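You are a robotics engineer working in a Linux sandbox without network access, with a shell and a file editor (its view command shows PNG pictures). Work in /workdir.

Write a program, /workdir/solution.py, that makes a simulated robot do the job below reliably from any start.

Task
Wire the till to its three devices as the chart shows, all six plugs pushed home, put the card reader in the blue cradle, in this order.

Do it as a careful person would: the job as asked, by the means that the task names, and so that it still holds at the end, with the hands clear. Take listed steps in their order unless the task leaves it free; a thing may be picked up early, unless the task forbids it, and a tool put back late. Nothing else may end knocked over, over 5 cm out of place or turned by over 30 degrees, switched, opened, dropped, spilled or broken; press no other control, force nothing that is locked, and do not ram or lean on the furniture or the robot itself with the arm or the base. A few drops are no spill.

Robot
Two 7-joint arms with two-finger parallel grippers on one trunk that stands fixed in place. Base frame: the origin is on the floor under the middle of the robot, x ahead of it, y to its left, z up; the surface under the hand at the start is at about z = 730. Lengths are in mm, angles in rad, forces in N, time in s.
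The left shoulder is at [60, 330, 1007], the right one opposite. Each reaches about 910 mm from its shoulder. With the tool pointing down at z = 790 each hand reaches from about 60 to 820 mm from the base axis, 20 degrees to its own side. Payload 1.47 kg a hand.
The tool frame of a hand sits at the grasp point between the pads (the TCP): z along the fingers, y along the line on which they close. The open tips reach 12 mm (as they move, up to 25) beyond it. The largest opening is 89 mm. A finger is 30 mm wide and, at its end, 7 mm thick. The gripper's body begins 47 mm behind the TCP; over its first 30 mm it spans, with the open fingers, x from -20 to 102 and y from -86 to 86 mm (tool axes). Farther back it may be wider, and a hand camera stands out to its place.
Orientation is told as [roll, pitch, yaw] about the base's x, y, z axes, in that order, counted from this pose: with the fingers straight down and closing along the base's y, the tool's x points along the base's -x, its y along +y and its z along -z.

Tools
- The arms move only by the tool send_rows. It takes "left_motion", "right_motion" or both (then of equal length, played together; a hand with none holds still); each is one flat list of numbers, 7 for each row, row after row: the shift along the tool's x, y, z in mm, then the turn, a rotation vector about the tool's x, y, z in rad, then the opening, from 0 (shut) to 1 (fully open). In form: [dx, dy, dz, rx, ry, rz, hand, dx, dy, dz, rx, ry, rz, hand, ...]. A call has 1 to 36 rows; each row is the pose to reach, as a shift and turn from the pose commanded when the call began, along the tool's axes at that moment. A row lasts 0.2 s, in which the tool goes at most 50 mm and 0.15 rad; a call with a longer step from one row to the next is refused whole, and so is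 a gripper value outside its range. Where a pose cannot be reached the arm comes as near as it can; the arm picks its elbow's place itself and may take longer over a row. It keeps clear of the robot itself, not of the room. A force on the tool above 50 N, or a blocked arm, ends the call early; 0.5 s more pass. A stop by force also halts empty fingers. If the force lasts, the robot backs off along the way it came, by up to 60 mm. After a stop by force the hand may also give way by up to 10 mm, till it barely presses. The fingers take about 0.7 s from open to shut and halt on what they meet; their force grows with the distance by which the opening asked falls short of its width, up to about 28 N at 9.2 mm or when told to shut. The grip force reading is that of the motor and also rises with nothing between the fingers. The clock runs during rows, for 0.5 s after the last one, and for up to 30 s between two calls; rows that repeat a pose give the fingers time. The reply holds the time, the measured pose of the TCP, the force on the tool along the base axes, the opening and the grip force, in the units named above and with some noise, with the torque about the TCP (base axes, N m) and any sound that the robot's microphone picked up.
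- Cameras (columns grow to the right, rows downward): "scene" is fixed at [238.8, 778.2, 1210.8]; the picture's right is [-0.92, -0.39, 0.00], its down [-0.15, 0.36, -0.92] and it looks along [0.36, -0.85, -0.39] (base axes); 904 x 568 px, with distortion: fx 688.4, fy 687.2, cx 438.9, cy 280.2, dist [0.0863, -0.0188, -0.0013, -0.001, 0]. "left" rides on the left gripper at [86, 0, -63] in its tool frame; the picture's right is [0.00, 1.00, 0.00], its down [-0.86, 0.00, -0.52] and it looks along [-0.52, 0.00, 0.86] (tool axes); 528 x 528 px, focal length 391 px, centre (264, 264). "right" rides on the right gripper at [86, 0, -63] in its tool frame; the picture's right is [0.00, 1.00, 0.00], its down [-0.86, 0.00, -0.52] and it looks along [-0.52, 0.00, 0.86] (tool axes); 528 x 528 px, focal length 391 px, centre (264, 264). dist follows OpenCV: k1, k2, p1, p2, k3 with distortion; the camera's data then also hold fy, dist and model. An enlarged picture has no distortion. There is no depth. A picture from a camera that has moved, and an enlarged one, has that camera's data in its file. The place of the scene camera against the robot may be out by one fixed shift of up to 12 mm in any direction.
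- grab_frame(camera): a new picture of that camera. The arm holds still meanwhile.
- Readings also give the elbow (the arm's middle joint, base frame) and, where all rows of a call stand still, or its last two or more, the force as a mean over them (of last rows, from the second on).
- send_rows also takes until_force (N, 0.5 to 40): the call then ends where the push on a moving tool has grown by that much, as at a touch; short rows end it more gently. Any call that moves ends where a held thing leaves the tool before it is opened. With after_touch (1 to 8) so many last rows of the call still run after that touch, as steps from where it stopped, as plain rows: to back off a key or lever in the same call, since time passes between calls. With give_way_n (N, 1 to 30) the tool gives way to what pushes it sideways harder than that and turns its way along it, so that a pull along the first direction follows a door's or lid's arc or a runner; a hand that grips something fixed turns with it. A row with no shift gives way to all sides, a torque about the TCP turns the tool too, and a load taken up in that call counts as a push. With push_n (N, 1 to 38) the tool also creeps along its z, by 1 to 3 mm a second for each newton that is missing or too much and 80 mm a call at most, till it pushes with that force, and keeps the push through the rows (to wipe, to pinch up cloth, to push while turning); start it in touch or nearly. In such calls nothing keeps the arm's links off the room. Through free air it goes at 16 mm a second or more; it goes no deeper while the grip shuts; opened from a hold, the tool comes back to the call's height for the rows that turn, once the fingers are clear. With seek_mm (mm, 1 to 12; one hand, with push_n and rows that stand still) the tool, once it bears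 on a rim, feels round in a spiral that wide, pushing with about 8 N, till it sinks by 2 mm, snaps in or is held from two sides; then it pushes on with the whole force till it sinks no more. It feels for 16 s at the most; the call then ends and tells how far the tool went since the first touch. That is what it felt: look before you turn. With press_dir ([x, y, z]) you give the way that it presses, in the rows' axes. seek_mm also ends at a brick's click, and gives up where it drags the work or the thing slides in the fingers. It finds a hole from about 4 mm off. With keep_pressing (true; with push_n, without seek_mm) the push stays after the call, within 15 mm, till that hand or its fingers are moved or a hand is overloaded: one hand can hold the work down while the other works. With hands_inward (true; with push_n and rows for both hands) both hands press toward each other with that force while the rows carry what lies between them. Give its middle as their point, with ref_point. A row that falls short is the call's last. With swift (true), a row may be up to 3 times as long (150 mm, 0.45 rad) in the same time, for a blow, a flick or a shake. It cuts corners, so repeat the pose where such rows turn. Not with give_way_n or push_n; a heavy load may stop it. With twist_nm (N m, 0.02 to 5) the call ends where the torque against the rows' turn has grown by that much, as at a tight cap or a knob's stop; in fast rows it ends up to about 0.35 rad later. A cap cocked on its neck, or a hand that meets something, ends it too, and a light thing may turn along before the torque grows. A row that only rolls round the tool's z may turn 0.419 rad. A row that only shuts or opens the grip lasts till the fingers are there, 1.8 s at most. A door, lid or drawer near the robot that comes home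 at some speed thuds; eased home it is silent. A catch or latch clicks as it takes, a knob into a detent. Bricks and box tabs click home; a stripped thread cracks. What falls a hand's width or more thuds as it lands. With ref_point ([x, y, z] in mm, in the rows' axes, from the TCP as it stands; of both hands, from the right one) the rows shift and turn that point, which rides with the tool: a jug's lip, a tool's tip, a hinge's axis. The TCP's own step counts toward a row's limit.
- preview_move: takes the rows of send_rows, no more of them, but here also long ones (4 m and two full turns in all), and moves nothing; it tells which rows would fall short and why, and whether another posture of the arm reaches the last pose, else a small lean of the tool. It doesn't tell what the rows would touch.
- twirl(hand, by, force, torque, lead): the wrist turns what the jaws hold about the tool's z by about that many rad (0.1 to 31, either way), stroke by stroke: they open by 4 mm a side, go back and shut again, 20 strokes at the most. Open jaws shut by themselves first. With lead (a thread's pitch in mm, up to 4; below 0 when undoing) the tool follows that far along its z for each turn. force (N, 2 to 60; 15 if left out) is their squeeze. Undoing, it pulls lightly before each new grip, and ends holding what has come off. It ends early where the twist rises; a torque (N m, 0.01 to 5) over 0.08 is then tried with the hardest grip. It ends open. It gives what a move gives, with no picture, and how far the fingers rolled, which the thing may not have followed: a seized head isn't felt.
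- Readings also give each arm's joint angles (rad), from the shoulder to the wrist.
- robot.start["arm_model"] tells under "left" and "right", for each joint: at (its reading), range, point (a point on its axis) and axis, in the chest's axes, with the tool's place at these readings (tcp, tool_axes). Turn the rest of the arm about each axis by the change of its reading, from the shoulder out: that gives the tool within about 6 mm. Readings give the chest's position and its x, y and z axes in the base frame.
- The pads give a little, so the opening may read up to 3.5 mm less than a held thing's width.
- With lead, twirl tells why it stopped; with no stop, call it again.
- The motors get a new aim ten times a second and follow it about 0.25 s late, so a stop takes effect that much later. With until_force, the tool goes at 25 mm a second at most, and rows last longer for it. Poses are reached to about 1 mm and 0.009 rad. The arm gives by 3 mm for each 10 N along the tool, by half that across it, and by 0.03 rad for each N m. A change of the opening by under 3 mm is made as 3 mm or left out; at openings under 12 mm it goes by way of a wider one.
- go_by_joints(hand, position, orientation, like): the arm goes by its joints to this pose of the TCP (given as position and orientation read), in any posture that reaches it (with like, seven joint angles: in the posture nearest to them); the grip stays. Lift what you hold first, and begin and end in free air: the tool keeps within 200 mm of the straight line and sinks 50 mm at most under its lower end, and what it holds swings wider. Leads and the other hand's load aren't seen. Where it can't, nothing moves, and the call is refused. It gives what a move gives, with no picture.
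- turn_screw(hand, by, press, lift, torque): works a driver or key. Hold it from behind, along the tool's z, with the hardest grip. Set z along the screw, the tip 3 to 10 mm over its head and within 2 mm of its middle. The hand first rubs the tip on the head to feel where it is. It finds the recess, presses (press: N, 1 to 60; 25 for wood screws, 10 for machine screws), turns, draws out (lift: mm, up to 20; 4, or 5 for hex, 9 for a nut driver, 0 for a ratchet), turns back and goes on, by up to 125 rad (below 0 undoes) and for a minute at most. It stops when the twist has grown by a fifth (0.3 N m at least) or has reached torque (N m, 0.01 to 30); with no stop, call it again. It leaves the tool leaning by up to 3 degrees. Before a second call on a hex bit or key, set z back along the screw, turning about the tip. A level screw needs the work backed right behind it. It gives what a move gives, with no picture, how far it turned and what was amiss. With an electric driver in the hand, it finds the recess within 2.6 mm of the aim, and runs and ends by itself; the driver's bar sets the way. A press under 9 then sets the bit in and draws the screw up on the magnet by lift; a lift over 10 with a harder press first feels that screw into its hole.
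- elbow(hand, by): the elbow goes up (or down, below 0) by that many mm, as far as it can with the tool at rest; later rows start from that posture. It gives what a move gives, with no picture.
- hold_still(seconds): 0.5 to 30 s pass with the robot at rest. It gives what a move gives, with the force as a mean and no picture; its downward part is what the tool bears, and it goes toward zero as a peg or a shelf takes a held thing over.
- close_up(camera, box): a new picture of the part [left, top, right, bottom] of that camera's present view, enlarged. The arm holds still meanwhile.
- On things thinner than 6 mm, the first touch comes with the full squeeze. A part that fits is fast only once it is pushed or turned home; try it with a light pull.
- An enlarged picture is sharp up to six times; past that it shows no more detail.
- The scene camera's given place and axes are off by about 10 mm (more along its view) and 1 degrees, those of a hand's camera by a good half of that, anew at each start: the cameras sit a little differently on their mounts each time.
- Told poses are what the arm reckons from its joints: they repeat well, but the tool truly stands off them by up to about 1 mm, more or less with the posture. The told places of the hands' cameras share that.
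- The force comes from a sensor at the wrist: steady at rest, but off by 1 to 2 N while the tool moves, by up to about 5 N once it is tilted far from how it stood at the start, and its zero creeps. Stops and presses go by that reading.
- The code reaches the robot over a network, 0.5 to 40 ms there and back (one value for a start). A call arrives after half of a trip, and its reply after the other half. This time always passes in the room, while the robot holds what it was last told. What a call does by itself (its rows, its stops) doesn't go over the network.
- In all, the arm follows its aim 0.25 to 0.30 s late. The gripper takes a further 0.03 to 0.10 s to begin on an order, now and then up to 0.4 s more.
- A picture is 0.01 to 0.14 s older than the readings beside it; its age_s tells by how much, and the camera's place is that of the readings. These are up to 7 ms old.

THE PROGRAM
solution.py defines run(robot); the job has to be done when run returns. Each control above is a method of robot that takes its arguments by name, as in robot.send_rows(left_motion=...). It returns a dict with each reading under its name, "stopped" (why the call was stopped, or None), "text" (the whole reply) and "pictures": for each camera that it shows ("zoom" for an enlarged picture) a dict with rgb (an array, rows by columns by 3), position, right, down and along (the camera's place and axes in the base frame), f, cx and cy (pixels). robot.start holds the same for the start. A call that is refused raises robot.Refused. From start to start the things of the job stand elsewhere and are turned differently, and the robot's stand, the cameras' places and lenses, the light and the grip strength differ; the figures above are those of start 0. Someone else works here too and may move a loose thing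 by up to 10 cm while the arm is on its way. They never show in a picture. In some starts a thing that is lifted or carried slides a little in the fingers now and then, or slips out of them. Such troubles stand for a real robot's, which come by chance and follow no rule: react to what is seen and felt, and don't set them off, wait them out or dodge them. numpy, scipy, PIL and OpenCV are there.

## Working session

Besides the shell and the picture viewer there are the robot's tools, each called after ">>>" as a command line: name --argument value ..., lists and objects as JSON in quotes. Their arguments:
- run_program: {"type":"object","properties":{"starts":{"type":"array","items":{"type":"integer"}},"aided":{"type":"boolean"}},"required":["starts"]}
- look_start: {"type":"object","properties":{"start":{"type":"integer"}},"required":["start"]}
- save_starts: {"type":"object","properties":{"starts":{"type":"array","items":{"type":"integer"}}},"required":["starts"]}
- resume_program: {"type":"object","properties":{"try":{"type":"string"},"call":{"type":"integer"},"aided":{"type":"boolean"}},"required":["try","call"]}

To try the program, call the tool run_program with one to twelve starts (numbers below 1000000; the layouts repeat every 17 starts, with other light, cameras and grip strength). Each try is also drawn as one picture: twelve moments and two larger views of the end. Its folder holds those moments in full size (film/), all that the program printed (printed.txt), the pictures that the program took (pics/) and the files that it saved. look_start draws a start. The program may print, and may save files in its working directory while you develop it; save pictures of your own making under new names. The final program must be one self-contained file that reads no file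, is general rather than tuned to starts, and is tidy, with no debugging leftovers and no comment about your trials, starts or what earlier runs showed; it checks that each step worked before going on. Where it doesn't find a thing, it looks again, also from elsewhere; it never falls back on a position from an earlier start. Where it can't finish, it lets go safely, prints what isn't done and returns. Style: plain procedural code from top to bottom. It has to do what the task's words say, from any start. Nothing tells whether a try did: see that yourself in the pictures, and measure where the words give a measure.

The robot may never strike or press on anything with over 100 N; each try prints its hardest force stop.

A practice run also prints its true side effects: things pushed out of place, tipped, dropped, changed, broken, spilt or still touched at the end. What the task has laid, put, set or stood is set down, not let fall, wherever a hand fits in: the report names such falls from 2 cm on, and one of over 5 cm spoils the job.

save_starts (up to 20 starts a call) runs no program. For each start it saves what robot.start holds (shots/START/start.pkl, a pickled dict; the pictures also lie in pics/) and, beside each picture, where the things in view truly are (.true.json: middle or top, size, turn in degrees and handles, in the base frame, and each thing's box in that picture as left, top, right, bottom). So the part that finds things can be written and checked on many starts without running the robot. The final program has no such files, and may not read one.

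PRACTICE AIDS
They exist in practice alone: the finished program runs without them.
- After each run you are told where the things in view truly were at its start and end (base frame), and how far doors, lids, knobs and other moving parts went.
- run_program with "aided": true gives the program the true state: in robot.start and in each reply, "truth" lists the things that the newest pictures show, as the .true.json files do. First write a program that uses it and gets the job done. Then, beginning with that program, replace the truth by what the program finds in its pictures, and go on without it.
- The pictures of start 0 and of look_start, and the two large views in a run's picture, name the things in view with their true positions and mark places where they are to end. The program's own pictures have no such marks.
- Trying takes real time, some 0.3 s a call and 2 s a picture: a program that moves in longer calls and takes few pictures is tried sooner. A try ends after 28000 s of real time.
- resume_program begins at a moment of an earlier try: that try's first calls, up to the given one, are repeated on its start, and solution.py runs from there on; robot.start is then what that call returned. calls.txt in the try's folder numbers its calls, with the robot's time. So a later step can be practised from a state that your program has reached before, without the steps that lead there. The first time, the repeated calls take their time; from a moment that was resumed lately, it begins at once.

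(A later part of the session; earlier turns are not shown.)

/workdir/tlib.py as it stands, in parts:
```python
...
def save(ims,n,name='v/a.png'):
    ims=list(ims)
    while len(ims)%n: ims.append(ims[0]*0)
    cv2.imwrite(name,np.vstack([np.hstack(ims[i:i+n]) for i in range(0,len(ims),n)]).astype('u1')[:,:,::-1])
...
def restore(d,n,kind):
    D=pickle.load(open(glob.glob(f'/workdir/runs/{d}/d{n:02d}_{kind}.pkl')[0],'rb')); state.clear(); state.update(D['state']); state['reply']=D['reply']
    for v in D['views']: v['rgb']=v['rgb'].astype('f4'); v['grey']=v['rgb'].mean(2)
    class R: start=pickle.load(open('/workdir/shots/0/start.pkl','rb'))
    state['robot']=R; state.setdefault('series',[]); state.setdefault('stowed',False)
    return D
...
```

>>> run_program --starts '[51,62,64,65,61,55,59,63,66,52,54,56]'

```text
start 51: the program ran to its end; ended at 745 s after 587 calls; force stops 0; side effects: none; picture: runs/012_start51/film.png
truly, at the start (base frame, mm): blue lead middle [467.0, 225.0, 733.0]; blue plug middle [561.0, 318.0, 737.0], turned -88.0 degrees; blue plug middle [566.0, 138.0, 737.0], turned -88.0 degrees; yellow lead middle [422.0, 53.0, 734.0]; yellow plug middle [501.0, 181.0, 738.0], turned -79.0 degrees; yellow plug middle [544.0, -35.0, 737.0], turned -79.0 degrees; red lead middle [442.0, -166.0, 733.0]; red plug middle [568.0, -125.0, 737.0], turned -115.0 degrees; red plug middle [491.0, -288.0, 737.0], turned -115.0 degrees; card reader middle [613.0, -397.0, 744.0], turned -63.0 degrees; blue cradle top [743.0, -165.0, 760.0], turned -90.0 degrees
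truly, at the end (base frame, mm): blue lead middle [549.0, 233.0, 740.0]; blue plug middle [639.0, 340.0, 754.0], turned -90.0 degrees; blue plug middle [639.0, 125.0, 754.0], turned -90.0 degrees; yellow lead middle [551.0, -160.0, 742.0]; yellow plug middle [641.0, -25.0, 754.0], turned -90.0 degrees; yellow plug middle [642.0, -295.0, 754.0], turned -90.0 degrees; red lead middle [549.0, -58.0, 740.0]; red plug middle [640.0, 50.0, 754.0], turned -90.0 degrees; red plug middle [640.0, -165.0, 754.0], turned -90.0 degrees; card reader middle [740.0, -165.0, 774.0], turned -90.0 degrees; blue cradle top [743.0, -165.0, 760.0], turned -90.0 degrees; party balloon pack middle [547.0, -540.0, 787.0], turned -88.0 degrees; tomato price ticket middle [479.0, 675.0, 757.0], turned -90.0 degrees; party whistle pack middle [547.0, -620.0, 787.0], turned -87.0 degrees; birthday candle pack middle [547.0, -700.0, 787.0], turned -94.0 degrees; party whistle pack middle [613.0, -540.0, 787.0], turned -88.0 degrees
The till is wired and the card reader lies in its cradle.

start 62: the program ran to its end; ended at 827 s after 625 calls; force stops 0; side effects: none; picture: runs/012_start62/film.png
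truly, at the start (base frame, mm): blue lead middle [653.0, 305.0, 733.0]; blue plug middle [755.0, 388.0, 737.0], turned -94.0 degrees; blue plug middle [744.0, 209.0, 737.0], turned -94.0 degrees; yellow lead middle [508.0, 29.0, 733.0]; yellow plug middle [635.0, 108.0, 737.0], turned -105.0 degrees; yellow plug middle [577.0, -104.0, 737.0], turned -105.0 degrees; red lead middle [570.0, -352.0, 733.0]; red plug middle [650.0, -247.0, 737.0], turned -80.0 degrees; red plug middle [680.0, -424.0, 737.0], turned -80.0 degrees; card reader middle [571.0, -388.0, 747.0], turned -96.0 degrees; blue cradle top [793.0, -215.0, 760.0], turned -90.0 degrees; tomato price ticket middle [529.0, 625.0, 757.0], turned -90.0 degrees; breadcrumb price ticket middle [529.0, 700.0, 757.0], turned -90.0 degrees; ticket holder middle [530.0, 700.0, 738.0], turned -90.0 degrees
truly, at the end (base frame, mm): blue lead middle [599.0, 183.0, 740.0]; blue plug middle [689.0, 290.0, 754.0], turned -90.0 degrees; blue plug middle [689.0, 75.0, 754.0], turned -90.0 degrees; yellow lead middle [601.0, -210.0, 742.0]; yellow plug middle [691.0, -75.0, 754.0], turned -90.0 degrees; yellow plug middle [691.0, -345.0, 754.0], turned -90.0 degrees; red lead middle [599.0, -108.0, 740.0]; red plug middle [690.0, 0.0, 754.0], turned -90.0 degrees; red plug middle [690.0, -215.0, 754.0], turned -90.0 degrees; card reader middle [791.0, -214.0, 774.0], turned 90.0 degrees; blue cradle top [793.0, -215.0, 760.0], turned -90.0 degrees; tomato price ticket middle [529.0, 625.0, 757.0], turned -90.0 degrees; party balloon pack middle [597.0, -590.0, 787.0], turned -88.0 degrees; breadcrumb price ticket middle [529.0, 700.0, 757.0], turned -90.0 degrees; ticket holder middle [530.0, 700.0, 738.0], turned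 -90.0 degrees; party whistle pack middle [597.0, -670.0, 787.0], turned -87.0 degrees
The till is wired and the card reader lies in its cradle.

start 64: the program ran to its end; ended at 2152 s after 1555 calls; force stops 0; side effects: none; picture: runs/012_start64/film.png
truly, at the start (base frame, mm): blue lead middle [500.0, 355.0, 733.0]; blue plug middle [622.0, 408.0, 737.0], turned -109.0 degrees; blue plug middle [562.0, 238.0, 737.0], turned -109.0 degrees; yellow lead middle [611.0, 60.0, 733.0]; yellow plug middle [646.0, 202.0, 737.0], turned -62.0 degrees; yellow plug middle [749.0, 8.0, 737.0], turned -62.0 degrees; red lead middle [521.0, -92.0, 733.0]; red plug middle [577.0, 28.0, 737.0], turned -68.0 degrees; red plug middle [645.0, -139.0, 737.0], turned -68.0 degrees; card reader middle [610.0, -276.0, 744.0], turned 50.0 degrees; blue cradle top [793.0, -65.0, 760.0], turned -90.0 degrees; party balloon pack middle [597.0, -440.0, 787.0], turned -88.0 degrees; party whistle pack middle [663.0, -440.0, 787.0], turned -88.0 degrees
truly, at the end (base frame, mm): blue lead middle [599.0, 333.0, 740.0]; blue plug middle [689.0, 440.0, 754.0], turned -90.0 degrees; blue plug middle [690.0, 225.0, 754.0], turned -90.0 degrees; yellow lead middle [606.0, -55.0, 743.0]; yellow plug middle [691.0, 75.0, 754.0], turned -90.0 degrees; yellow plug middle [691.0, -195.0, 754.0], turned -90.0 degrees; red lead middle [599.0, 43.0, 740.0]; red plug middle [690.0, 150.0, 754.0], turned -90.0 degrees; red plug middle [690.0, -65.0, 754.0], turned -90.0 degrees; card reader middle [790.0, -53.0, 779.0], turned 91.0 degrees; blue cradle top [793.0, -65.0, 760.0], turned -90.0 degrees; party whistle pack middle [597.0, -520.0, 787.0], turned -87.0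 degrees; party balloon pack middle [597.0, -440.0, 787.0], turned -88.0 degrees; birthday candle pack middle [597.0, -600.0, 787.0], turned -94.0 degrees; birthday candle pack middle [663.0, -520.0, 787.0], turned -87.0 degrees
Not done: the card reader is not in its cradle.

start 65: the program ran to its end; ended at 898 s after 667 calls; force stops 0; side effects: none; picture: runs/012_start65/film.png
truly, at the start (base frame, mm): blue lead middle [556.0, 421.0, 733.0]; blue plug middle [660.0, 504.0, 737.0], turned -94.0 degrees; blue plug middle [646.0, 324.0, 737.0], turned -94.0 degrees; yellow lead middle [614.0, 12.0, 733.0]; yellow plug middle [665.0, 153.0, 737.0], turned -67.0 degrees; yellow plug middle [751.0, -50.0, 737.0], turned -67.0 degrees; red lead middle [509.0, -44.0, 733.0]; red plug middle [582.0, 67.0, 738.0], turned -76.0 degrees; red plug middle [624.0, -108.0, 737.0], turned -76.0 degrees; card reader middle [510.0, -302.0, 744.0], turned -12.0 degrees; blue cradle top [793.0, -115.0, 760.0], turned -90.0 degrees
truly, at the end (base frame, mm): blue lead middle [599.0, 283.0, 740.0]; blue plug middle [689.0, 390.0, 754.0], turned -90.0 degrees; blue plug middle [689.0, 175.0, 754.0], turned -90.0 degrees; yellow lead middle [602.0, -111.0, 740.0]; yellow plug middle [691.0, 25.0, 754.0], turned -90.0 degrees; yellow plug middle [691.0, -245.0, 754.0], turned -90.0 degrees; red lead middle [599.0, -8.0, 741.0]; red plug middle [690.0, 100.0, 754.0], turned -90.0 degrees; red plug middle [690.0, -115.0, 754.0], turned -90.0 degrees; card reader middle [493.0, -425.0, 744.0], turned -1.0 degrees; blue cradle top [793.0, -115.0, 760.0], turned -90.0 degrees; party balloon pack middle [597.0, -490.0, 787.0], turned -88.0 degrees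; party whistle pack middle [597.0, -570.0, 787.0], turned -87.0 degrees; birthday candle pack middle [597.0, -650.0, 787.0], turned -94.0 degrees; party whistle pack middle [663.0, -490.0, 787.0], turned -88.0 degrees; birthday candle pack middle [663.0, -570.0, 787.0], turned -87.0 degrees
Not done: the card reader is not in its cradle.

start 61: the program ran to its end; ended at 803 s after 617 calls; force stops 0; side effects: none; picture: runs/012_start61/film.png
truly, at the start (base frame, mm): blue lead middle [443.0, 329.0, 733.0]; blue plug middle [526.0, 433.0, 737.0], turned -81.0 degrees; blue plug middle [553.0, 255.0, 737.0], turned -81.0 degrees; yellow lead middle [433.0, 34.0, 733.0]; yellow plug middle [489.0, 173.0, 737.0], turned -69.0 degrees; yellow plug middle [567.0, -33.0, 737.0], turned -69.0 degrees; red lead middle [552.0, -213.0, 733.0]; red plug middle [580.0, -88.0, 737.0], turned -53.0 degrees; red plug middle [689.0, -231.0, 737.0], turned -53.0 degrees; card reader middle [599.0, -381.0, 744.0], turned 144.0 degrees; blue cradle top [743.0, -165.0, 760.0], turned -90.0 degrees
truly, at the end (base frame, mm): blue lead middle [549.0, 232.0, 741.0]; blue plug middle [639.0, 340.0, 754.0], turned -90.0 degrees; blue plug middle [639.0, 125.0, 754.0], turned -91.0 degrees; yellow lead middle [551.0, -159.0, 742.0]; yellow plug middle [641.0, -25.0, 754.0], turned -90.0 degrees; yellow plug middle [641.0, -295.0, 754.0], turned -90.0 degrees; red lead middle [548.0, -51.0, 741.0]; red plug middle [640.0, 50.0, 754.0], turned -90.0 degrees; red plug middle [640.0, -165.0, 754.0], turned -90.0 degrees; card reader middle [741.0, -165.0, 774.0], turned -90.0 degrees; blue cradle top [743.0, -165.0, 760.0], turned -90.0 degrees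; party balloon pack middle [547.0, -540.0, 787.0], turned -88.0 degrees; tomato price ticket middle [479.0, 675.0, 757.0], turned -90.0 degrees; party whistle pack middle [547.0, -620.0, 787.0], turned -87.0 degrees; birthday candle pack middle [547.0, -700.0, 787.0], turned -94.0 degrees; party whistle pack middle [613.0, -540.0, 787.0], turned -88.0 degrees
The till is wired and the card reader lies in its cradle.

start 55: the program ran to its end; ended at 2567 s after 2197 calls; force stops 0; side effects: none; picture: runs/012_start55/film.png
truly, at the start (base frame, mm): blue lead middle [467.0, 110.0, 734.0]; blue plug middle [499.0, 239.0, 737.0], turned -56.0 degrees; blue plug middle [597.0, 88.0, 737.0], turned -57.0 degrees; yellow lead middle [518.0, 62.0, 733.0]; yellow plug middle [622.0, 170.0, 737.0], turned -91.0 degrees; yellow plug middle [619.0, -50.0, 737.0], turned -92.0 degrees; red lead middle [535.0, -360.0, 733.0]; red plug middle [604.0, -247.0, 737.0], turned -74.0 degrees; red plug middle [653.0, -420.0, 737.0], turned -74.0 degrees; card reader middle [563.0, -409.0, 747.0], turned 165.0 degrees; blue cradle top [743.0, -215.0, 760.0], turned -90.0 degrees; party balloon pack middle [547.0, -590.0, 787.0], turned -88.0 degrees; party whistle pack middle [613.0, -590.0, 787.0], turned -88.0 degrees; party whistle pack middle [547.0, -670.0, 787.0], turned -87.0 degrees; birthday candle pack middle [613.0, -670.0, 787.0], turned -87.0 degrees
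truly, at the end (base frame, mm): blue lead middle [549.0, 183.0, 741.0]; blue plug middle [639.0, 290.0, 754.0], turned -90.0 degrees; blue plug middle [639.0, 75.0, 755.0], turned -90.0 degrees; yellow lead middle [552.0, -210.0, 740.0]; yellow plug middle [641.0, -75.0, 754.0], turned -90.0 degrees; yellow plug middle [641.0, -345.0, 754.0], turned -90.0 degrees; red lead middle [572.0, -124.0, 739.0]; red plug middle [640.0, 0.0, 754.0], turned -89.0 degrees; red plug middle [640.0, -215.0, 754.0], turned -90.0 degrees; card reader middle [742.0, -215.0, 774.0], turned -90.0 degrees; blue cradle top [743.0, -215.0, 760.0], turned -90.0 degrees; party balloon pack middle [547.0, -590.0, 787.0], turned -88.0 degrees; party whistle pack middle [547.0, -670.0, 787.0], turned -87.0 degrees; party whistle pack middle [613.0, -590.0, 787.0], turned -88.0 degrees; birthday candle pack middle [547.0, -750.0, 787.0], turned -94.0 degrees; birthday candle pack middle [613.0, -670.0, 787.0], turned -87.0 degrees
The till is wired and the card reader lies in its cradle.

start 59: the program ran to its end; ended at 968 s after 726 calls; force stops 0; side effects: none; picture: runs/012_start59/film.png
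truly, at the start (base frame, mm): blue lead middle [438.0, 355.0, 733.0]; blue plug middle [532.0, 448.0, 737.0], turned -88.0 degrees; blue plug middle [537.0, 268.0, 737.0], turned -88.0 degrees; yellow lead middle [445.0, 15.0, 733.0]; yellow plug middle [567.0, 104.0, 737.0], turned -101.0 degrees; yellow plug middle [524.0, -112.0, 737.0], turned -101.0 degrees; red lead middle [444.0, -118.0, 734.0]; red plug middle [502.0, -1.0, 737.0], turned -71.0 degrees; red plug middle [567.0, -170.0, 737.0], turned -69.0 degrees; card reader middle [545.0, -368.0, 744.0], turned 55.0 degrees; blue cradle top [743.0, -165.0, 760.0], turned -90.0 degrees
truly, at the end (base frame, mm): blue lead middle [549.0, 232.0, 740.0]; blue plug middle [639.0, 340.0, 754.0], turned -90.0 degrees; blue plug middle [639.0, 125.0, 754.0], turned -90.0 degrees; yellow lead middle [551.0, -159.0, 742.0]; yellow plug middle [641.0, -25.0, 754.0], turned -90.0 degrees; yellow plug middle [641.0, -295.0, 754.0], turned -90.0 degrees; red lead middle [549.0, -58.0, 741.0]; red plug middle [640.0, 50.0, 754.0], turned -90.0 degrees; red plug middle [640.0, -165.0, 754.0], turned -90.0 degrees; card reader middle [741.0, -165.0, 774.0], turned 90.0 degrees; blue cradle top [743.0, -165.0, 760.0], turned -90.0 degrees; party balloon pack middle [547.0, -540.0, 787.0], turned -88.0 degrees; tomato price ticket middle [479.0, 675.0, 757.0], turned -90.0 degrees; party whistle pack middle [547.0, -620.0, 787.0], turned -87.0 degrees; birthday candle pack middle [547.0, -700.0, 787.0], turned -94.0 degrees; party whistle pack middle [613.0, -540.0, 787.0], turned -88.0 degrees
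The till is wired and the card reader lies in its cradle.

start 63: the program ran to its end; ended at 786 s after 620 calls; force stops 0; side effects: none; picture: runs/012_start63/film.png
truly, at the start (base frame, mm): blue lead middle [538.0, 393.0, 733.0]; blue plug middle [641.0, 476.0, 737.0], turned -94.0 degrees; blue plug middle [627.0, 296.0, 737.0], turned -94.0 degrees; yellow lead middle [414.0, 37.0, 733.0]; yellow plug middle [537.0, 123.0, 737.0], turned -102.0 degrees; yellow plug middle [490.0, -92.0, 737.0], turned -102.0 degrees; red lead middle [495.0, -154.0, 733.0]; red plug middle [586.0, -63.0, 737.0], turned -86.0 degrees; red plug middle [598.0, -242.0, 737.0], turned -86.0 degrees; card reader middle [502.0, -353.0, 744.0], turned 61.0 degrees; blue cradle top [743.0, -115.0, 760.0], turned -90.0 degrees
truly, at the end (base frame, mm): blue lead middle [549.0, 283.0, 741.0]; blue plug middle [639.0, 390.0, 754.0], turned -90.0 degrees; blue plug middle [640.0, 175.0, 754.0], turned -90.0 degrees; yellow lead middle [551.0, -110.0, 741.0]; yellow plug middle [641.0, -245.0, 754.0], turned -90.0 degrees; red lead middle [550.0, -6.0, 740.0]; red plug middle [640.0, 100.0, 754.0], turned -90.0 degrees; party balloon pack middle [547.0, -490.0, 787.0], turned -88.0 degrees; party whistle pack middle [547.0, -570.0, 787.0], turned -87.0 degrees; birthday candle pack middle [547.0, -650.0, 787.0], turned -94.0 degrees; party whistle pack middle [613.0, -490.0, 787.0], turned -88.0 degrees; birthday candle pack middle [613.0, -570.0, 787.0], turned -87.0 degrees; card tray middle [580.0, -570.0, 741.0], turned -90.0 degrees; party balloon pack middle [613.0, -650.0, 787.0], turned -94.0 degrees
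The till is wired and the card reader lies in its cradle.

start 66: the program ran to its end; ended at 1612 s after 1227 calls; force stops 0; side effects: none; picture: runs/012_start66/film.png
truly, at the start (base frame, mm): blue lead middle [622.0, 312.0, 733.0]; blue plug middle [642.0, 442.0, 737.0], turned -51.0 degrees; blue plug middle [754.0, 302.0, 737.0], turned -52.0 degrees; yellow lead middle [549.0, 248.0, 734.0]; yellow plug middle [689.0, 277.0, 738.0], turned -131.0 degrees; yellow plug middle [567.0, 94.0, 737.0], turned -126.0 degrees; red lead middle [520.0, -128.0, 733.0]; red plug middle [619.0, -39.0, 737.0], turned -91.0 degrees; red plug middle [615.0, -219.0, 737.0], turned -91.0 degrees; card reader middle [576.0, -293.0, 744.0], turned -111.0 degrees; blue cradle top [793.0, -115.0, 760.0], turned -90.0 degrees; tomato price ticket middle [529.0, 725.0, 757.0], turned -90.0 degrees; breadcrumb price ticket middle [529.0, 800.0, 757.0], turned -90.0 degrees; ticket holder middle [530.0, 800.0, 738.0], turned -90.0 degrees
truly, at the end (base frame, mm): blue lead middle [599.0, 283.0, 740.0]; blue plug middle [689.0, 390.0, 754.0], turned -90.0 degrees; blue plug middle [689.0, 175.0, 754.0], turned -90.0 degrees; yellow lead middle [602.0, -111.0, 742.0]; yellow plug middle [691.0, 25.0, 754.0], turned -90.0 degrees; yellow plug middle [691.0, -245.0, 754.0], turned -90.0 degrees; red lead middle [599.0, -7.0, 740.0]; red plug middle [690.0, 100.0, 754.0], turned -90.0 degrees; red plug middle [690.0, -115.0, 754.0], turned -90.0 degrees; card reader middle [790.0, -115.0, 774.0], turned -90.0 degrees; blue cradle top [793.0, -115.0, 760.0], turned -90.0 degrees; party balloon pack middle [597.0, -490.0, 787.0], turned -88.0 degrees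; party whistle pack middle [597.0, -570.0, 787.0], turned -87.0 degrees; birthday candle pack middle [597.0, -650.0, 787.0], turned -94.0 degrees; party whistle pack middle [663.0, -490.0, 787.0], turned -88.0 degrees; birthday candle pack middle [663.0, -570.0, 787.0], turned -87.0 degrees
The till is wired and the card reader lies in its cradle.

start 52: the program ran to its end; ended at 777 s after 593 calls; force stops 0; side effects: none; picture: runs/012_start52/film.png
truly, at the start (base frame, mm): blue lead middle [409.0, 279.0, 733.0]; blue plug middle [538.0, 309.0, 737.0], turned -120.0 degrees; blue plug middle [448.0, 153.0, 737.0], turned -120.0 degrees; yellow lead middle [546.0, 57.0, 733.0]; yellow plug middle [676.0, 131.0, 737.0], turned -108.0 degrees; yellow plug middle [609.0, -79.0, 737.0], turned -108.0 degrees; red lead middle [509.0, -243.0, 733.0]; red plug middle [618.0, -168.0, 737.0], turned -98.0 degrees; red plug middle [592.0, -346.0, 737.0], turned -98.0 degrees; card reader middle [585.0, -506.0, 744.0], turned 123.0 degrees; blue cradle top [743.0, -265.0, 760.0], turned -90.0 degrees; party balloon pack middle [547.0, -640.0, 787.0], turned -88.0 degrees; party whistle pack middle [613.0, -640.0, 787.0], turned -88.0 degrees
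truly, at the end (base frame, mm): blue lead middle [549.0, 133.0, 741.0]; blue plug middle [639.0, 240.0, 754.0], turned -90.0 degrees; blue plug middle [639.0, 25.0, 754.0], turned -90.0 degrees; yellow lead middle [551.0, -259.0, 742.0]; yellow plug middle [641.0, -125.0, 754.0], turned -90.0 degrees; yellow plug middle [641.0, -395.0, 754.0], turned -90.0 degrees; red lead middle [549.0, -158.0, 740.0]; red plug middle [640.0, -50.0, 754.0], turned -90.0 degrees; red plug middle [640.0, -265.0, 754.0], turned -90.0 degrees; card reader middle [742.0, -265.0, 774.0], turned -90.0 degrees; blue cradle top [743.0, -265.0, 760.0], turned -90.0 degrees; party balloon pack middle [547.0, -640.0, 787.0], turned -88.0 degrees; party whistle pack middle [547.0, -720.0, 787.0], turned -87.0 degrees; party whistle pack middle [613.0, -640.0, 787.0], turned -88.0 degrees
The till is wired and the card reader lies in its cradle.

start 54: the program ran to its end; ended at 928 s after 704 calls; force stops 0; side effects: none; picture: runs/012_start54/film.png
truly, at the start (base frame, mm): blue lead middle [576.0, 265.0, 733.0]; blue plug middle [654.0, 372.0, 737.0], turned -79.0 degrees; blue plug middle [688.0, 195.0, 737.0], turned -79.0 degrees; yellow lead middle [536.0, -3.0, 733.0]; yellow plug middle [615.0, 124.0, 737.0], turned -79.0 degrees; yellow plug middle [656.0, -92.0, 737.0], turned -79.0 degrees; red lead middle [614.0, -173.0, 733.0]; red plug middle [754.0, -144.0, 737.0], turned -125.0 degrees; red plug middle [650.0, -291.0, 737.0], turned -125.0 degrees; card reader middle [654.0, -432.0, 744.0], turned 90.0 degrees; blue cradle top [793.0, -215.0, 760.0], turned -90.0 degrees
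truly, at the end (base frame, mm): blue lead middle [599.0, 183.0, 740.0]; blue plug middle [689.0, 290.0, 754.0], turned -90.0 degrees; blue plug middle [689.0, 75.0, 754.0], turned -90.0 degrees; yellow lead middle [601.0, -210.0, 743.0]; yellow plug middle [691.0, -75.0, 754.0], turned -90.0 degrees; yellow plug middle [691.0, -345.0, 754.0], turned -90.0 degrees; red lead middle [599.0, -120.0, 741.0]; red plug middle [690.0, 0.0, 754.0], turned -90.0 degrees; red plug middle [690.0, -215.0, 754.0], turned -90.0 degrees; card reader middle [716.0, -495.0, 744.0], turned 91.0 degrees; blue cradle top [793.0, -215.0, 760.0], turned -90.0 degrees; party balloon pack middle [597.0, -590.0, 787.0], turned -88.0 degrees; party whistle pack middle [597.0, -670.0, 787.0], turned -87.0 degrees
Not done: the card reader is not in its cradle.

start 56: the program ran to its end; ended at 826 s after 623 calls; force stops 0; side effects: none; picture: runs/012_start56/film.png
truly, at the start (base frame, mm): blue lead middle [488.0, 331.0, 733.0]; blue plug middle [538.0, 454.0, 737.0], turned -65.0 degrees; blue plug middle [613.0, 290.0, 737.0], turned -65.0 degrees; yellow lead middle [466.0, -38.0, 734.0]; yellow plug middle [584.0, 55.0, 737.0], turned -99.0 degrees; yellow plug middle [550.0, -162.0, 738.0], turned -99.0 degrees; red lead middle [508.0, -152.0, 733.0]; red plug middle [624.0, -88.0, 737.0], turned -104.0 degrees; red plug middle [580.0, -263.0, 737.0], turned -104.0 degrees; card reader middle [530.0, -371.0, 744.0], turned -179.0 degrees; blue cradle top [743.0, -165.0, 760.0], turned -90.0 degrees
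truly, at the end (base frame, mm): blue lead middle [549.0, 232.0, 740.0]; blue plug middle [639.0, 340.0, 754.0], turned -90.0 degrees; blue plug middle [639.0, 125.0, 754.0], turned -90.0 degrees; yellow lead middle [551.0, -160.0, 742.0]; yellow plug middle [641.0, -295.0, 754.0], turned -90.0 degrees; red lead middle [550.0, -58.0, 741.0]; red plug middle [640.0, 50.0, 754.0], turned -90.0 degrees; party balloon pack middle [547.0, -540.0, 787.0], turned -88.0 degrees; party whistle pack middle [547.0, -620.0, 787.0], turned -87.0 degrees; birthday candle pack middle [547.0, -700.0, 787.0], turned -94.0 degrees; party whistle pack middle [613.0, -540.0, 787.0], turned -88.0 degrees; birthday candle pack middle [613.0, -620.0, 787.0], turned -87.0 degrees; card tray middle [580.0, -620.0, 741.0], turned -90.0 degrees; party balloon pack middle [613.0, -700.0, 787.0], turned -94.0 degrees
The till is wired and the card reader lies in its cradle.
```

```bash
cd /workdir; for s in 65 54; do echo == $s; grep -E "^DO|RESULT False|^reader|reader in|lowered|in cradle|pop|left the" runs/012_start$s/log.txt | tail -12| cut -c1-150; done; echo == 64;  grep -E "^DO|RESULT False|reader in|lowered|in cradle|pop|left the" runs/012_start64/log.txt | cut -c1-150 | head -70
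```

```text
== 65
DO cradle_reader   right [ 0.   11.5   0.33  0.  ] [ 495. -404.  742.]  call 618
RESULT False
reader [752.5  23.8 741.2] 1.62 [0.05 0.21] 0.0 0.56 0.41
reader [813.4  30.4 739.6] -1.54 [-0.1   0.05] 0.0 0.57 0.4
reader [795.8  30.1 756.1] -1.54 [-0.05  0.04] 16.0 0.59 0.4
reader [779.9  29.8 770.9] -1.53 [-0.01  0.04] 32.0 0.6 0.39
reader [744.7  17.4 751.7] 1.42 [-0.16  0.21] 0.0 0.56 0.45
reader [742.9 195.8 737.9] 1.72 [ 0.21 -0.11] 0.0 0.57 0.42
reader [842.5 181.5 758.1] 0.42 [-0.07 -0.59] 0.0 0.57 0.53
reader [749.4  22.1 744.8] 1.57 [-0.   0.2] 0.0 0.56 0.42
reader [812.6  29.3 739.4] -1.54 [-0.15  0.08] 0.0 0.57 0.4
reader [843.4 180.6 757.6] 0.44 [-0.07 -0.59] 0.0 0.56 0.55
== 54
reader [ 652.6 -430.7  744.4] -3.14 [0.01 0.  ] 0.0 0.9 0.65
DO insert_plug yellow ('yellow', 'till') left [-7.    1.2   0.17  0.  ] [584.  63. 738.]  call 448
reader [ 652.6 -430.6  744.6] -3.14 [0.01 0.  ] 0.0 0.91 0.65
DO insert_plug yellow ('yellow', 'scanner') right [-7.    1.2   0.17  0.  ] [ 517. -240.  738.]  call 515
reader [ 652.5 -430.7  744.5] -3.14 [0.01 0.  ] 0.0 0.91 0.65
DO insert_plug blue ('blue', 'till') right [-7.    1.2   0.17  0.  ] [518. 150. 738.]  call 581
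reader [ 652.6 -431.   744.6] -3.14 [0.01 0.  ] 0.0 0.89 0.65
DO cradle_reader   right [ 0.   11.5   0.17  0.  ] [ 653. -431.  745.]  call 646
RESULT False
reader [ 714.7 -494.2  744. ] -3.13 [-0.  0.] 0.0 0.89 0.61
reader [ 714.2 -494.   744.5] -3.14 [ 0. -0.] 0.0 0.89 0.61
reader [ 714.2 -494.   744.5] -3.14 [0. 0.] 0.0 0.9 0.61
== 64
DO shift_reader   right [ 0.   12.16  0.    0.  ] [ 611. -277.  744.] [ 601. -321.  743.] call 50
DO shift_plug red ('red', 'till') left [-7.    1.2   0.17  0.  ] [579.  28. 736.] [516.  89. 737.] call 83
DO insert_plug yellow ('yellow', 'till') left [-7.    1.2   0.17  0.  ] [645. 202. 737.]  call 116
DO shift_plug red ('red', 'cradle') right [-7.    1.2   0.17  0.  ] [ 622. -116.  737.] [605. -91. 737.] call 184
DO shift_plug red ('red', 'cradle') left [-7.    1.2   0.17  0.  ] [605. -90. 737.] [560. -91. 737.] call 217
DO shift_plug red ('red', 'till') right [-7.    1.2   0.17  0.  ] [521.  93. 737.] [605. 149. 737.] call 250
DO insert_plug red ('red', 'till') left [-7.    1.2   0.17  0.  ] [607. 150. 738.]  call 283
DO insert_plug blue ('blue', 'printer') left [-7.    1.2   0.17  0.  ] [623. 408. 737.]  call 347
DO insert_plug blue ('blue', 'till') left [-7.    1.2   0.17  0.  ] [562. 239. 737.]  call 412
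DO shift_plug red ('red', 'cradle') right [-7.    1.2   0.17  0.  ] [564. -84. 737.] [604. -91. 737.] call 477
DO pull_plug yellow ('yellow', 'scanner') left [0.   0.3  0.12 0.  ] [748.   5. 738.] [638.   5. 738.] call 510
DO shift_plug yellow ('yellow', 'scanner') left [-7.    1.2   0.17  0.  ] [639.  -0. 737.] [ 514. -151.  737.] call 541
DO insert_plug red ('red', 'cradle') right [-7.    1.2   0.17  0.  ] [ 580. -104.  737.]  call 577
DO insert_plug yellow ('yellow', 'scanner') right [-7.    1.2   0.17  0.  ] [ 517. -151.  737.]  call 640
DO cradle_reader   right [-0.   11.5   0.48  1.  ] [ 601. -320.  744.]  call 708
  reader in hand [ 1.2 -0.3  0.2] [ 0.001  0.003 -0.002] 0.42
  reader in hand [ 6.2 -0.  -1.1] [-0.003 -0.2   -0.007] 0.11
  reader in hand [18.2 -1.9 -6.4] [-0.017  0.166 -0.016] 0.25
  reader in hand [ 1.7  0.8 -1.1] [-0.017 -0.409  0.008] 0.11
  reader in hand [-6.4 -1.4 -8.6] [-0.008  0.339 -0.044] 0.39
  reader in hand [ 16.9  -0.8 -12.6] [ 0.057 -0.081  0.034] 0.3
  reader in hand [  6.2   1.1 -12.1] [ 0.004 -0.179 -0.035] 0.36
  reader in hand [  0.4  -3.5 -10.9] [-0.022  0.379  0.005] 0.39
  reader in hand [ 3.1  0.1 -4.8] [-0.016 -0.337 -0.009] 0.09
  reader in hand [  0.6  -3.5 -11. ] [-0.024  0.382  0.007] 0.39
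  reader in hand [ 9.2 -0.2 -1.1] [-0.004  0.058 -0.052] 0.35
  reader in hand [10.  -0.2 -0.8] [ 0.001 -0.213 -0.007] 0.12
  reader in hand [21.7 -1.8 -7.2] [-0.017  0.173 -0.015] 0.25
  reader in hand [ 9.   1.1 -0.1] [-0.065 -0.403 -0.008] 0.09
  reader in hand [20.5 -1.8 -7.2] [-0.021  0.181 -0.017] 0.25
  reader in hand [ 9.   1.3 -4.5] [-0.007 -0.003 -0.035] 0.27
  reader in hand [ 31.8   4.2 -16.9] [-0.051 -0.139  0.01 ] 0.35
  reader in hand [ 29.1  -1.7 -10.6] [-0.024  0.237 -0.013] 0.24
  reader in hand [12.6 -0.2 -5.8] [-0.    -0.352 -0.01 ] 0.15
  reader in hand [  1.8  -3.9 -11.4] [-0.027  0.391  0.016] 0.39
  reader in hand [ 1.8 -0.2  0. ] [ 0.001  0.005 -0.005] 0.41
  reader in hand [ 8.9  0.2 -4.2] [ 0.001 -0.141 -0.012] 0.19
  reader in hand [18.9 -1.4 -9.1] [-0.027  0.241 -0.024] 0.23
  reader in hand [-2.3  1.1 -2. ] [-0.06  -0.403 -0.021] 0.12
  reader in hand [-7.7 -1.  -8.2] [-0.006  0.331 -0.053] 0.4
  reader in hand [  2.2  -5.2 -17.4] [ 0.013  0.006 -0.009] 0.41
  reader in hand [  3.5   1.4 -11.4] [-0.019 -0.163 -0.049] 0.34
  reader in hand [ -0.4  -3.3 -10.6] [-0.02   0.373  0.   ] 0.39
  reader in hand [ -8.5  -0.1 -10.9] [ 0.012 -0.47   0.004] 0.09
  reader in hand [ -1.   -3.  -10.4] [-0.018  0.37  -0.006] 0.4
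  reader in hand [ 2.2 -0.1 -0.3] [0.    0.004 0.001] 0.4
  reader in hand [ 9.9 -0.1 -2.3] [ 0.008 -0.204 -0.011] 0.13
  reader in hand [18.4 -1.1 -7.3] [-0.016  0.181  0.038] 0.23
  reader in hand [-0.2 -0.  -0.9] [ 0.004 -0.421 -0.005] 0.11
  reader in hand [-8.1 -2.  -8.7] [-0.026  0.349  0.042] 0.39
  reader in hand [ 33.9  -4.  -14.5] [0.065 0.03  0.09 ] 0.23
  reader in hand [-1.1 -3.8 -7.8] [ 0.024 -0.15  -0.094] 0.28
  reader in hand [-8.  -2.  -8.8] [-0.023  0.352  0.042] 0.38
  reader in hand [ 5.4 -2.5 -4.1] [ 0.005 -0.318 -0.065] 0.16
  reader in hand [-7.6 -2.  -8.9] [-0.023  0.355  0.042] 0.39
  reader in hand [17.1  0.  -1.7] [-0.008  0.036  0.002] 0.28
  reader in hand [ 9.9 -0.6 -0.8] [ 0.028 -0.211 -0.009] 0.1
  reader in hand [23.6 -1.6 -7.9] [-0.02   0.174  0.056] 0.23
  reader in hand [ 9.6 -0.1 -0.6] [-0.013 -0.386 -0.002] 0.09
  reader in hand [20.8 -0.8 -8.9] [-0.019  0.216  0.033] 0.23
  reader in hand [ 30.8  -3.8 -11.5] [0.028 0.046 0.081] 0.23
  reader in hand [ 53.6  -2.8 -16.9] [-0.001 -0.202 -0.004] 0.38
  reader in hand [ 26.6  -0.2 -12.6] [-0.024  0.296  0.026] 0.23
  reader in hand [10.9 -0.1 -5.8] [-0.003 -0.364 -0.006] 0.16
  reader in hand [-6.7 -2.1 -9.2] [-0.02   0.359  0.041] 0.39
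  reader in hand [ 2.1 -0.1 -0.3] [0.    0.004 0.001] 0.4
  reader in hand [ 8.7 -1.1 -4.4] [ 0.005 -0.146 -0.046] 0.21
  reader in hand [ 10.7  -1.6 -12.8] [-0.035  0.379  0.04 ] 0.35
  reader in hand [-6.4  0.3 -0.7] [-0.007 -0.403  0.001] 0.1
  reader in hand [-9.1 -2.  -8.4] [-0.025  0.345  0.045] 0.39
```

```bash
cd /workdir; ls runs/012_start54 runs/012_start65 | grep scene.jpg | tr '\n' ' '; grep -A12 "^DO cradle" runs/012_start54/log.txt | cut -c1-200;  grep -A12 "^DO cradle" runs/012_start65/log.txt | cut -c1-200; python - <<'E'
import os; os.chdir('/workdir')
from tlib import *
ims=[]
for d in ('012_start54','012_start65'):
    n=int(sorted(glob.glob(f'runs/{d}/d*_scene.pkl'))[-1].split('/')[-1][1:3])
    D=restore(d,n,'scene'); V=sorted(D['views'],key=lambda v:v['told'][0][1]); ims+=[v['rgb'][::-1,::-1] for v in V[:2]]
    ims.append(cv2.resize(cv2.imread(sorted(glob.glob(f'runs/{d}/film/*'))[-1])[:,:,::-1],(840,528)))
save(ims,3,'m.jpg')
E
```

```text
d01_scene.jpg d03_scene.jpg d04_scene.jpg d05_scene.jpg d06_scene.jpg d07_scene.jpg d08_scene.jpg d10_scene.jpg d11_scene.jpg d13_scene.jpg d15_scene.jpg d17_scene.jpg d19_scene.jpg d20_scene.jpg d21_scene.jpg d22_scene.jpg d01_scene.jpg d03_scene.jpg d04_scene.jpg d05_scene.jpg d07_scene.jpg d09_scene.jpg d10_scene.jpg d12_scene.jpg d13_scene.jpg d15_scene.jpg d17_scene.jpg d18_scene.jpg d19_scene.jpg d20_scene.jpg d21_scene.jpg d22_scene.jpg DO cradle_reader   right [ 0.   11.5   0.17  0.  ] [ 653. -431.  745.]  call 646
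   851 l go_b [318.6, 519.9, 1059.3] [-0.007, -0.004, 1.032] F[-0.7, -0.3, -0.6] w88.5 j3,7 -0.182,-2.648   
   852 l send [320.9, 519.8, 1060.8] [0.003, 0.0, 1.031] F[-0.1, 0.2, 0.1] w88.9 j3,7 -0.175,-2.641   
   856 r go_b [620.8, -430.9, 956.5] [0.0, -0.175, -3.136] F[-0.4, 0.2, 0.2] w88.9 j3,7 -0.038,-0.175   
   858 r send [672.1, -431.6, 855.3] [0.0, -0.164, -3.137] F[-0.7, 0.1, 0.0] w88.9 j3,7 -0.031,-0.162   
  reaim [3.3 1.4 0. ] 0.005
   860 r send [670.5, -429.7, 830.5] [0.0, -0.175, 3.137] F[-0.7, 0.4, -0.1] w80.2 j3,7 -0.031,-0.15   
   861 r send [666.0, -429.1, 800.4] [0.0, -0.162, -3.138] F[-0.5, 0.3, 0.0] w80.2 j3,7 -0.03,-0.157   
   863 r send [661.0, -429.8, 775.5] [0.005, -0.164, 3.14] F[0.2, 0.2, 3.8] w80.6 j3,7 -0.033,-0.152 {'until_force': 4.0}  
   864 r send [661.5, -429.8, 775.8] [0.004, -0.173, 3.138] F[-1.3, 0.8, 2.6] w80.6 j3,7 -0.033,-0.15 {'until_force': 4.0} stopped in row 4 (right hand): the force on the tool changed by as much as wa
   865 r send [661.0, -429.8, 776.1] [0.0, -0.175, 3.141] F[0.3, 1.0, 2.6] w80.2 j3,7 -0.031,-0.154   
   867 r send [664.6, -430.2, 794.2] [-0.004, -0.178, 3.14] F[-0.5, 0.3, 0.0] w80.2 j3,7 -0.031,-0.155 {'until_force': 8.0}  
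   868 r send [673.1, -429.9, 843.0] [-0.004, -0.176, 3.14] F[-0.5, 0.6, -0.2] w80.2 j3,7 -0.031,-0.154   
DO cradle_reader   right [-0.   11.5   0.33  1.  ] [ 509. -370.  743.]  call 578
   760 r go_b [457.6, -334.4, 955.3] [-0.003, -0.326, -1.574] F[0.4, 1.3, -0.1] w88.8 j3,7 0.049,-1.246   
   761 r send [508.6, -334.6, 851.5] [-0.004, -0.335, -1.575] F[0.1, 1.4, -0.2] w88.8 j3,7 0.037,-1.131   
  reaim [-0.1 -1.   0. ] 0.002
   763 r send [509.0, -343.1, 828.1] [0.007, -0.332, -1.578] F[0.3, 1.3, 0.2] w79.5 j3,7 0.021,-1.108   
   764 r send [508.8, -352.9, 799.7] [-0.005, -0.327, -1.573] F[0.1, 1.6, 0.1] w79.5 j3,7 0.003,-1.1   
   766 r send [508.7, -362.2, 773.6] [0.007, -0.332, -1.576] F[0.0, 1.7, 0.5] w79.5 j3,7 -0.023,-1.054 {'until_force': 4.0}  
   767 r send [509.2, -362.4, 773.5] [0.004, -0.332, -1.576] F[0.4, 1.9, 0.3] w79.5 j3,7 -0.021,-1.058 {'until_force': 4.0} stopped in row 3 (right hand): the force on the tool changed by as much as w
   768 r send [508.8, -362.3, 773.6] [0.005, -0.332, -1.576] F[0.4, 1.5, 0.4] w79.5 j3,7 -0.023,-1.056   
   769 r send [508.4, -355.3, 792.1] [0.005, -0.332, -1.576] F[0.5, 1.3, 0.0] w79.5 j3,7 -0.005,-1.075 {'until_force': 8.0}  
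   770 r send [508.7, -339.3, 839.3] [-0.004, -0.325, -1.574] F[0.4, 1.7, 0.2] w79.5 j3,7 0.031,-1.134   
RESULT False
   772 r send [450.2, -339.7, 955.7] [0.0, -0.326, -1.574] F[0.3, 1.6, 0.1] w88.8 j3,7 0.052,-1.26   
--
DO cradle_reader   right [ 0.   11.5   0.33  0.  ] [ 495. -404.  742.]  call 618
   823 r go_b [441.6, -368.2, 955.0] [0.002, -0.33, -1.524] F[0.2, 0.9, 0.2] w88.8 j3,7 0.035,-1.363   
   824 r send [492.6, -367.8, 852.4] [-0.002, -0.33, -1.522] F[1.0, 1.7, 0.1] w88.8 j3,7 0.024,-1.232   
RESULT False
   827 r send [441.3, -367.2, 955.5] [0.005, -0.328, -1.522] F[0.3, 1.4, 0.0] w88.8 j3,7 0.035,-1.363   
   829 r go_b [533.0, -229.4, 1048.4] [-0.005, 0.0, 0.001] F[0.1, 1.1, 0.0] w88.8 j3,7 0.0,-2.93   
   830 r send [533.0, -229.8, 1048.5] [0.005, 0.003, 0.0] F[0.0, 0.9, 0.0] w88.8 j3,7 -0.002,-2.937   
   832 r go_b [532.2, -23.4, 1047.8] [-0.002, 0.002, 0.002] F[-0.5, 1.3, -0.6] w88.8 j3,7 0.045,-2.56   
   833 r send [533.5, -25.6, 1049.5] [0.002, 0.0, 0.002] F[0.1, 1.1, 0.0] w88.8 j3,7 0.044,-2.564   
   836 r go_b [319.5, -520.6, 1059.6] [0.003, 0.003, -1.028] F[0.3, 1.0, -0.2] w88.8 j3,7 -0.185,-2.649   
   837 r send [320.7, -519.1, 1060.0] [0.0, -0.007, -1.036] F[0.0, 0.7, -0.3] w88.8 j3,7 -0.176,-2.632   
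   840 l go_b [533.1, 361.0, 1048.8] [0.0, 0.004, 0.002] F[-0.3, 0.3, -0.4] w88.8 j3,7 -1.44,-3.051   
   841 l send [532.5, 359.9, 1047.9] [0.004, -0.005, 0.002] F[-1.2, 0.1, -0.9] w88.8 j3,7 -1.403,-3.019   
```

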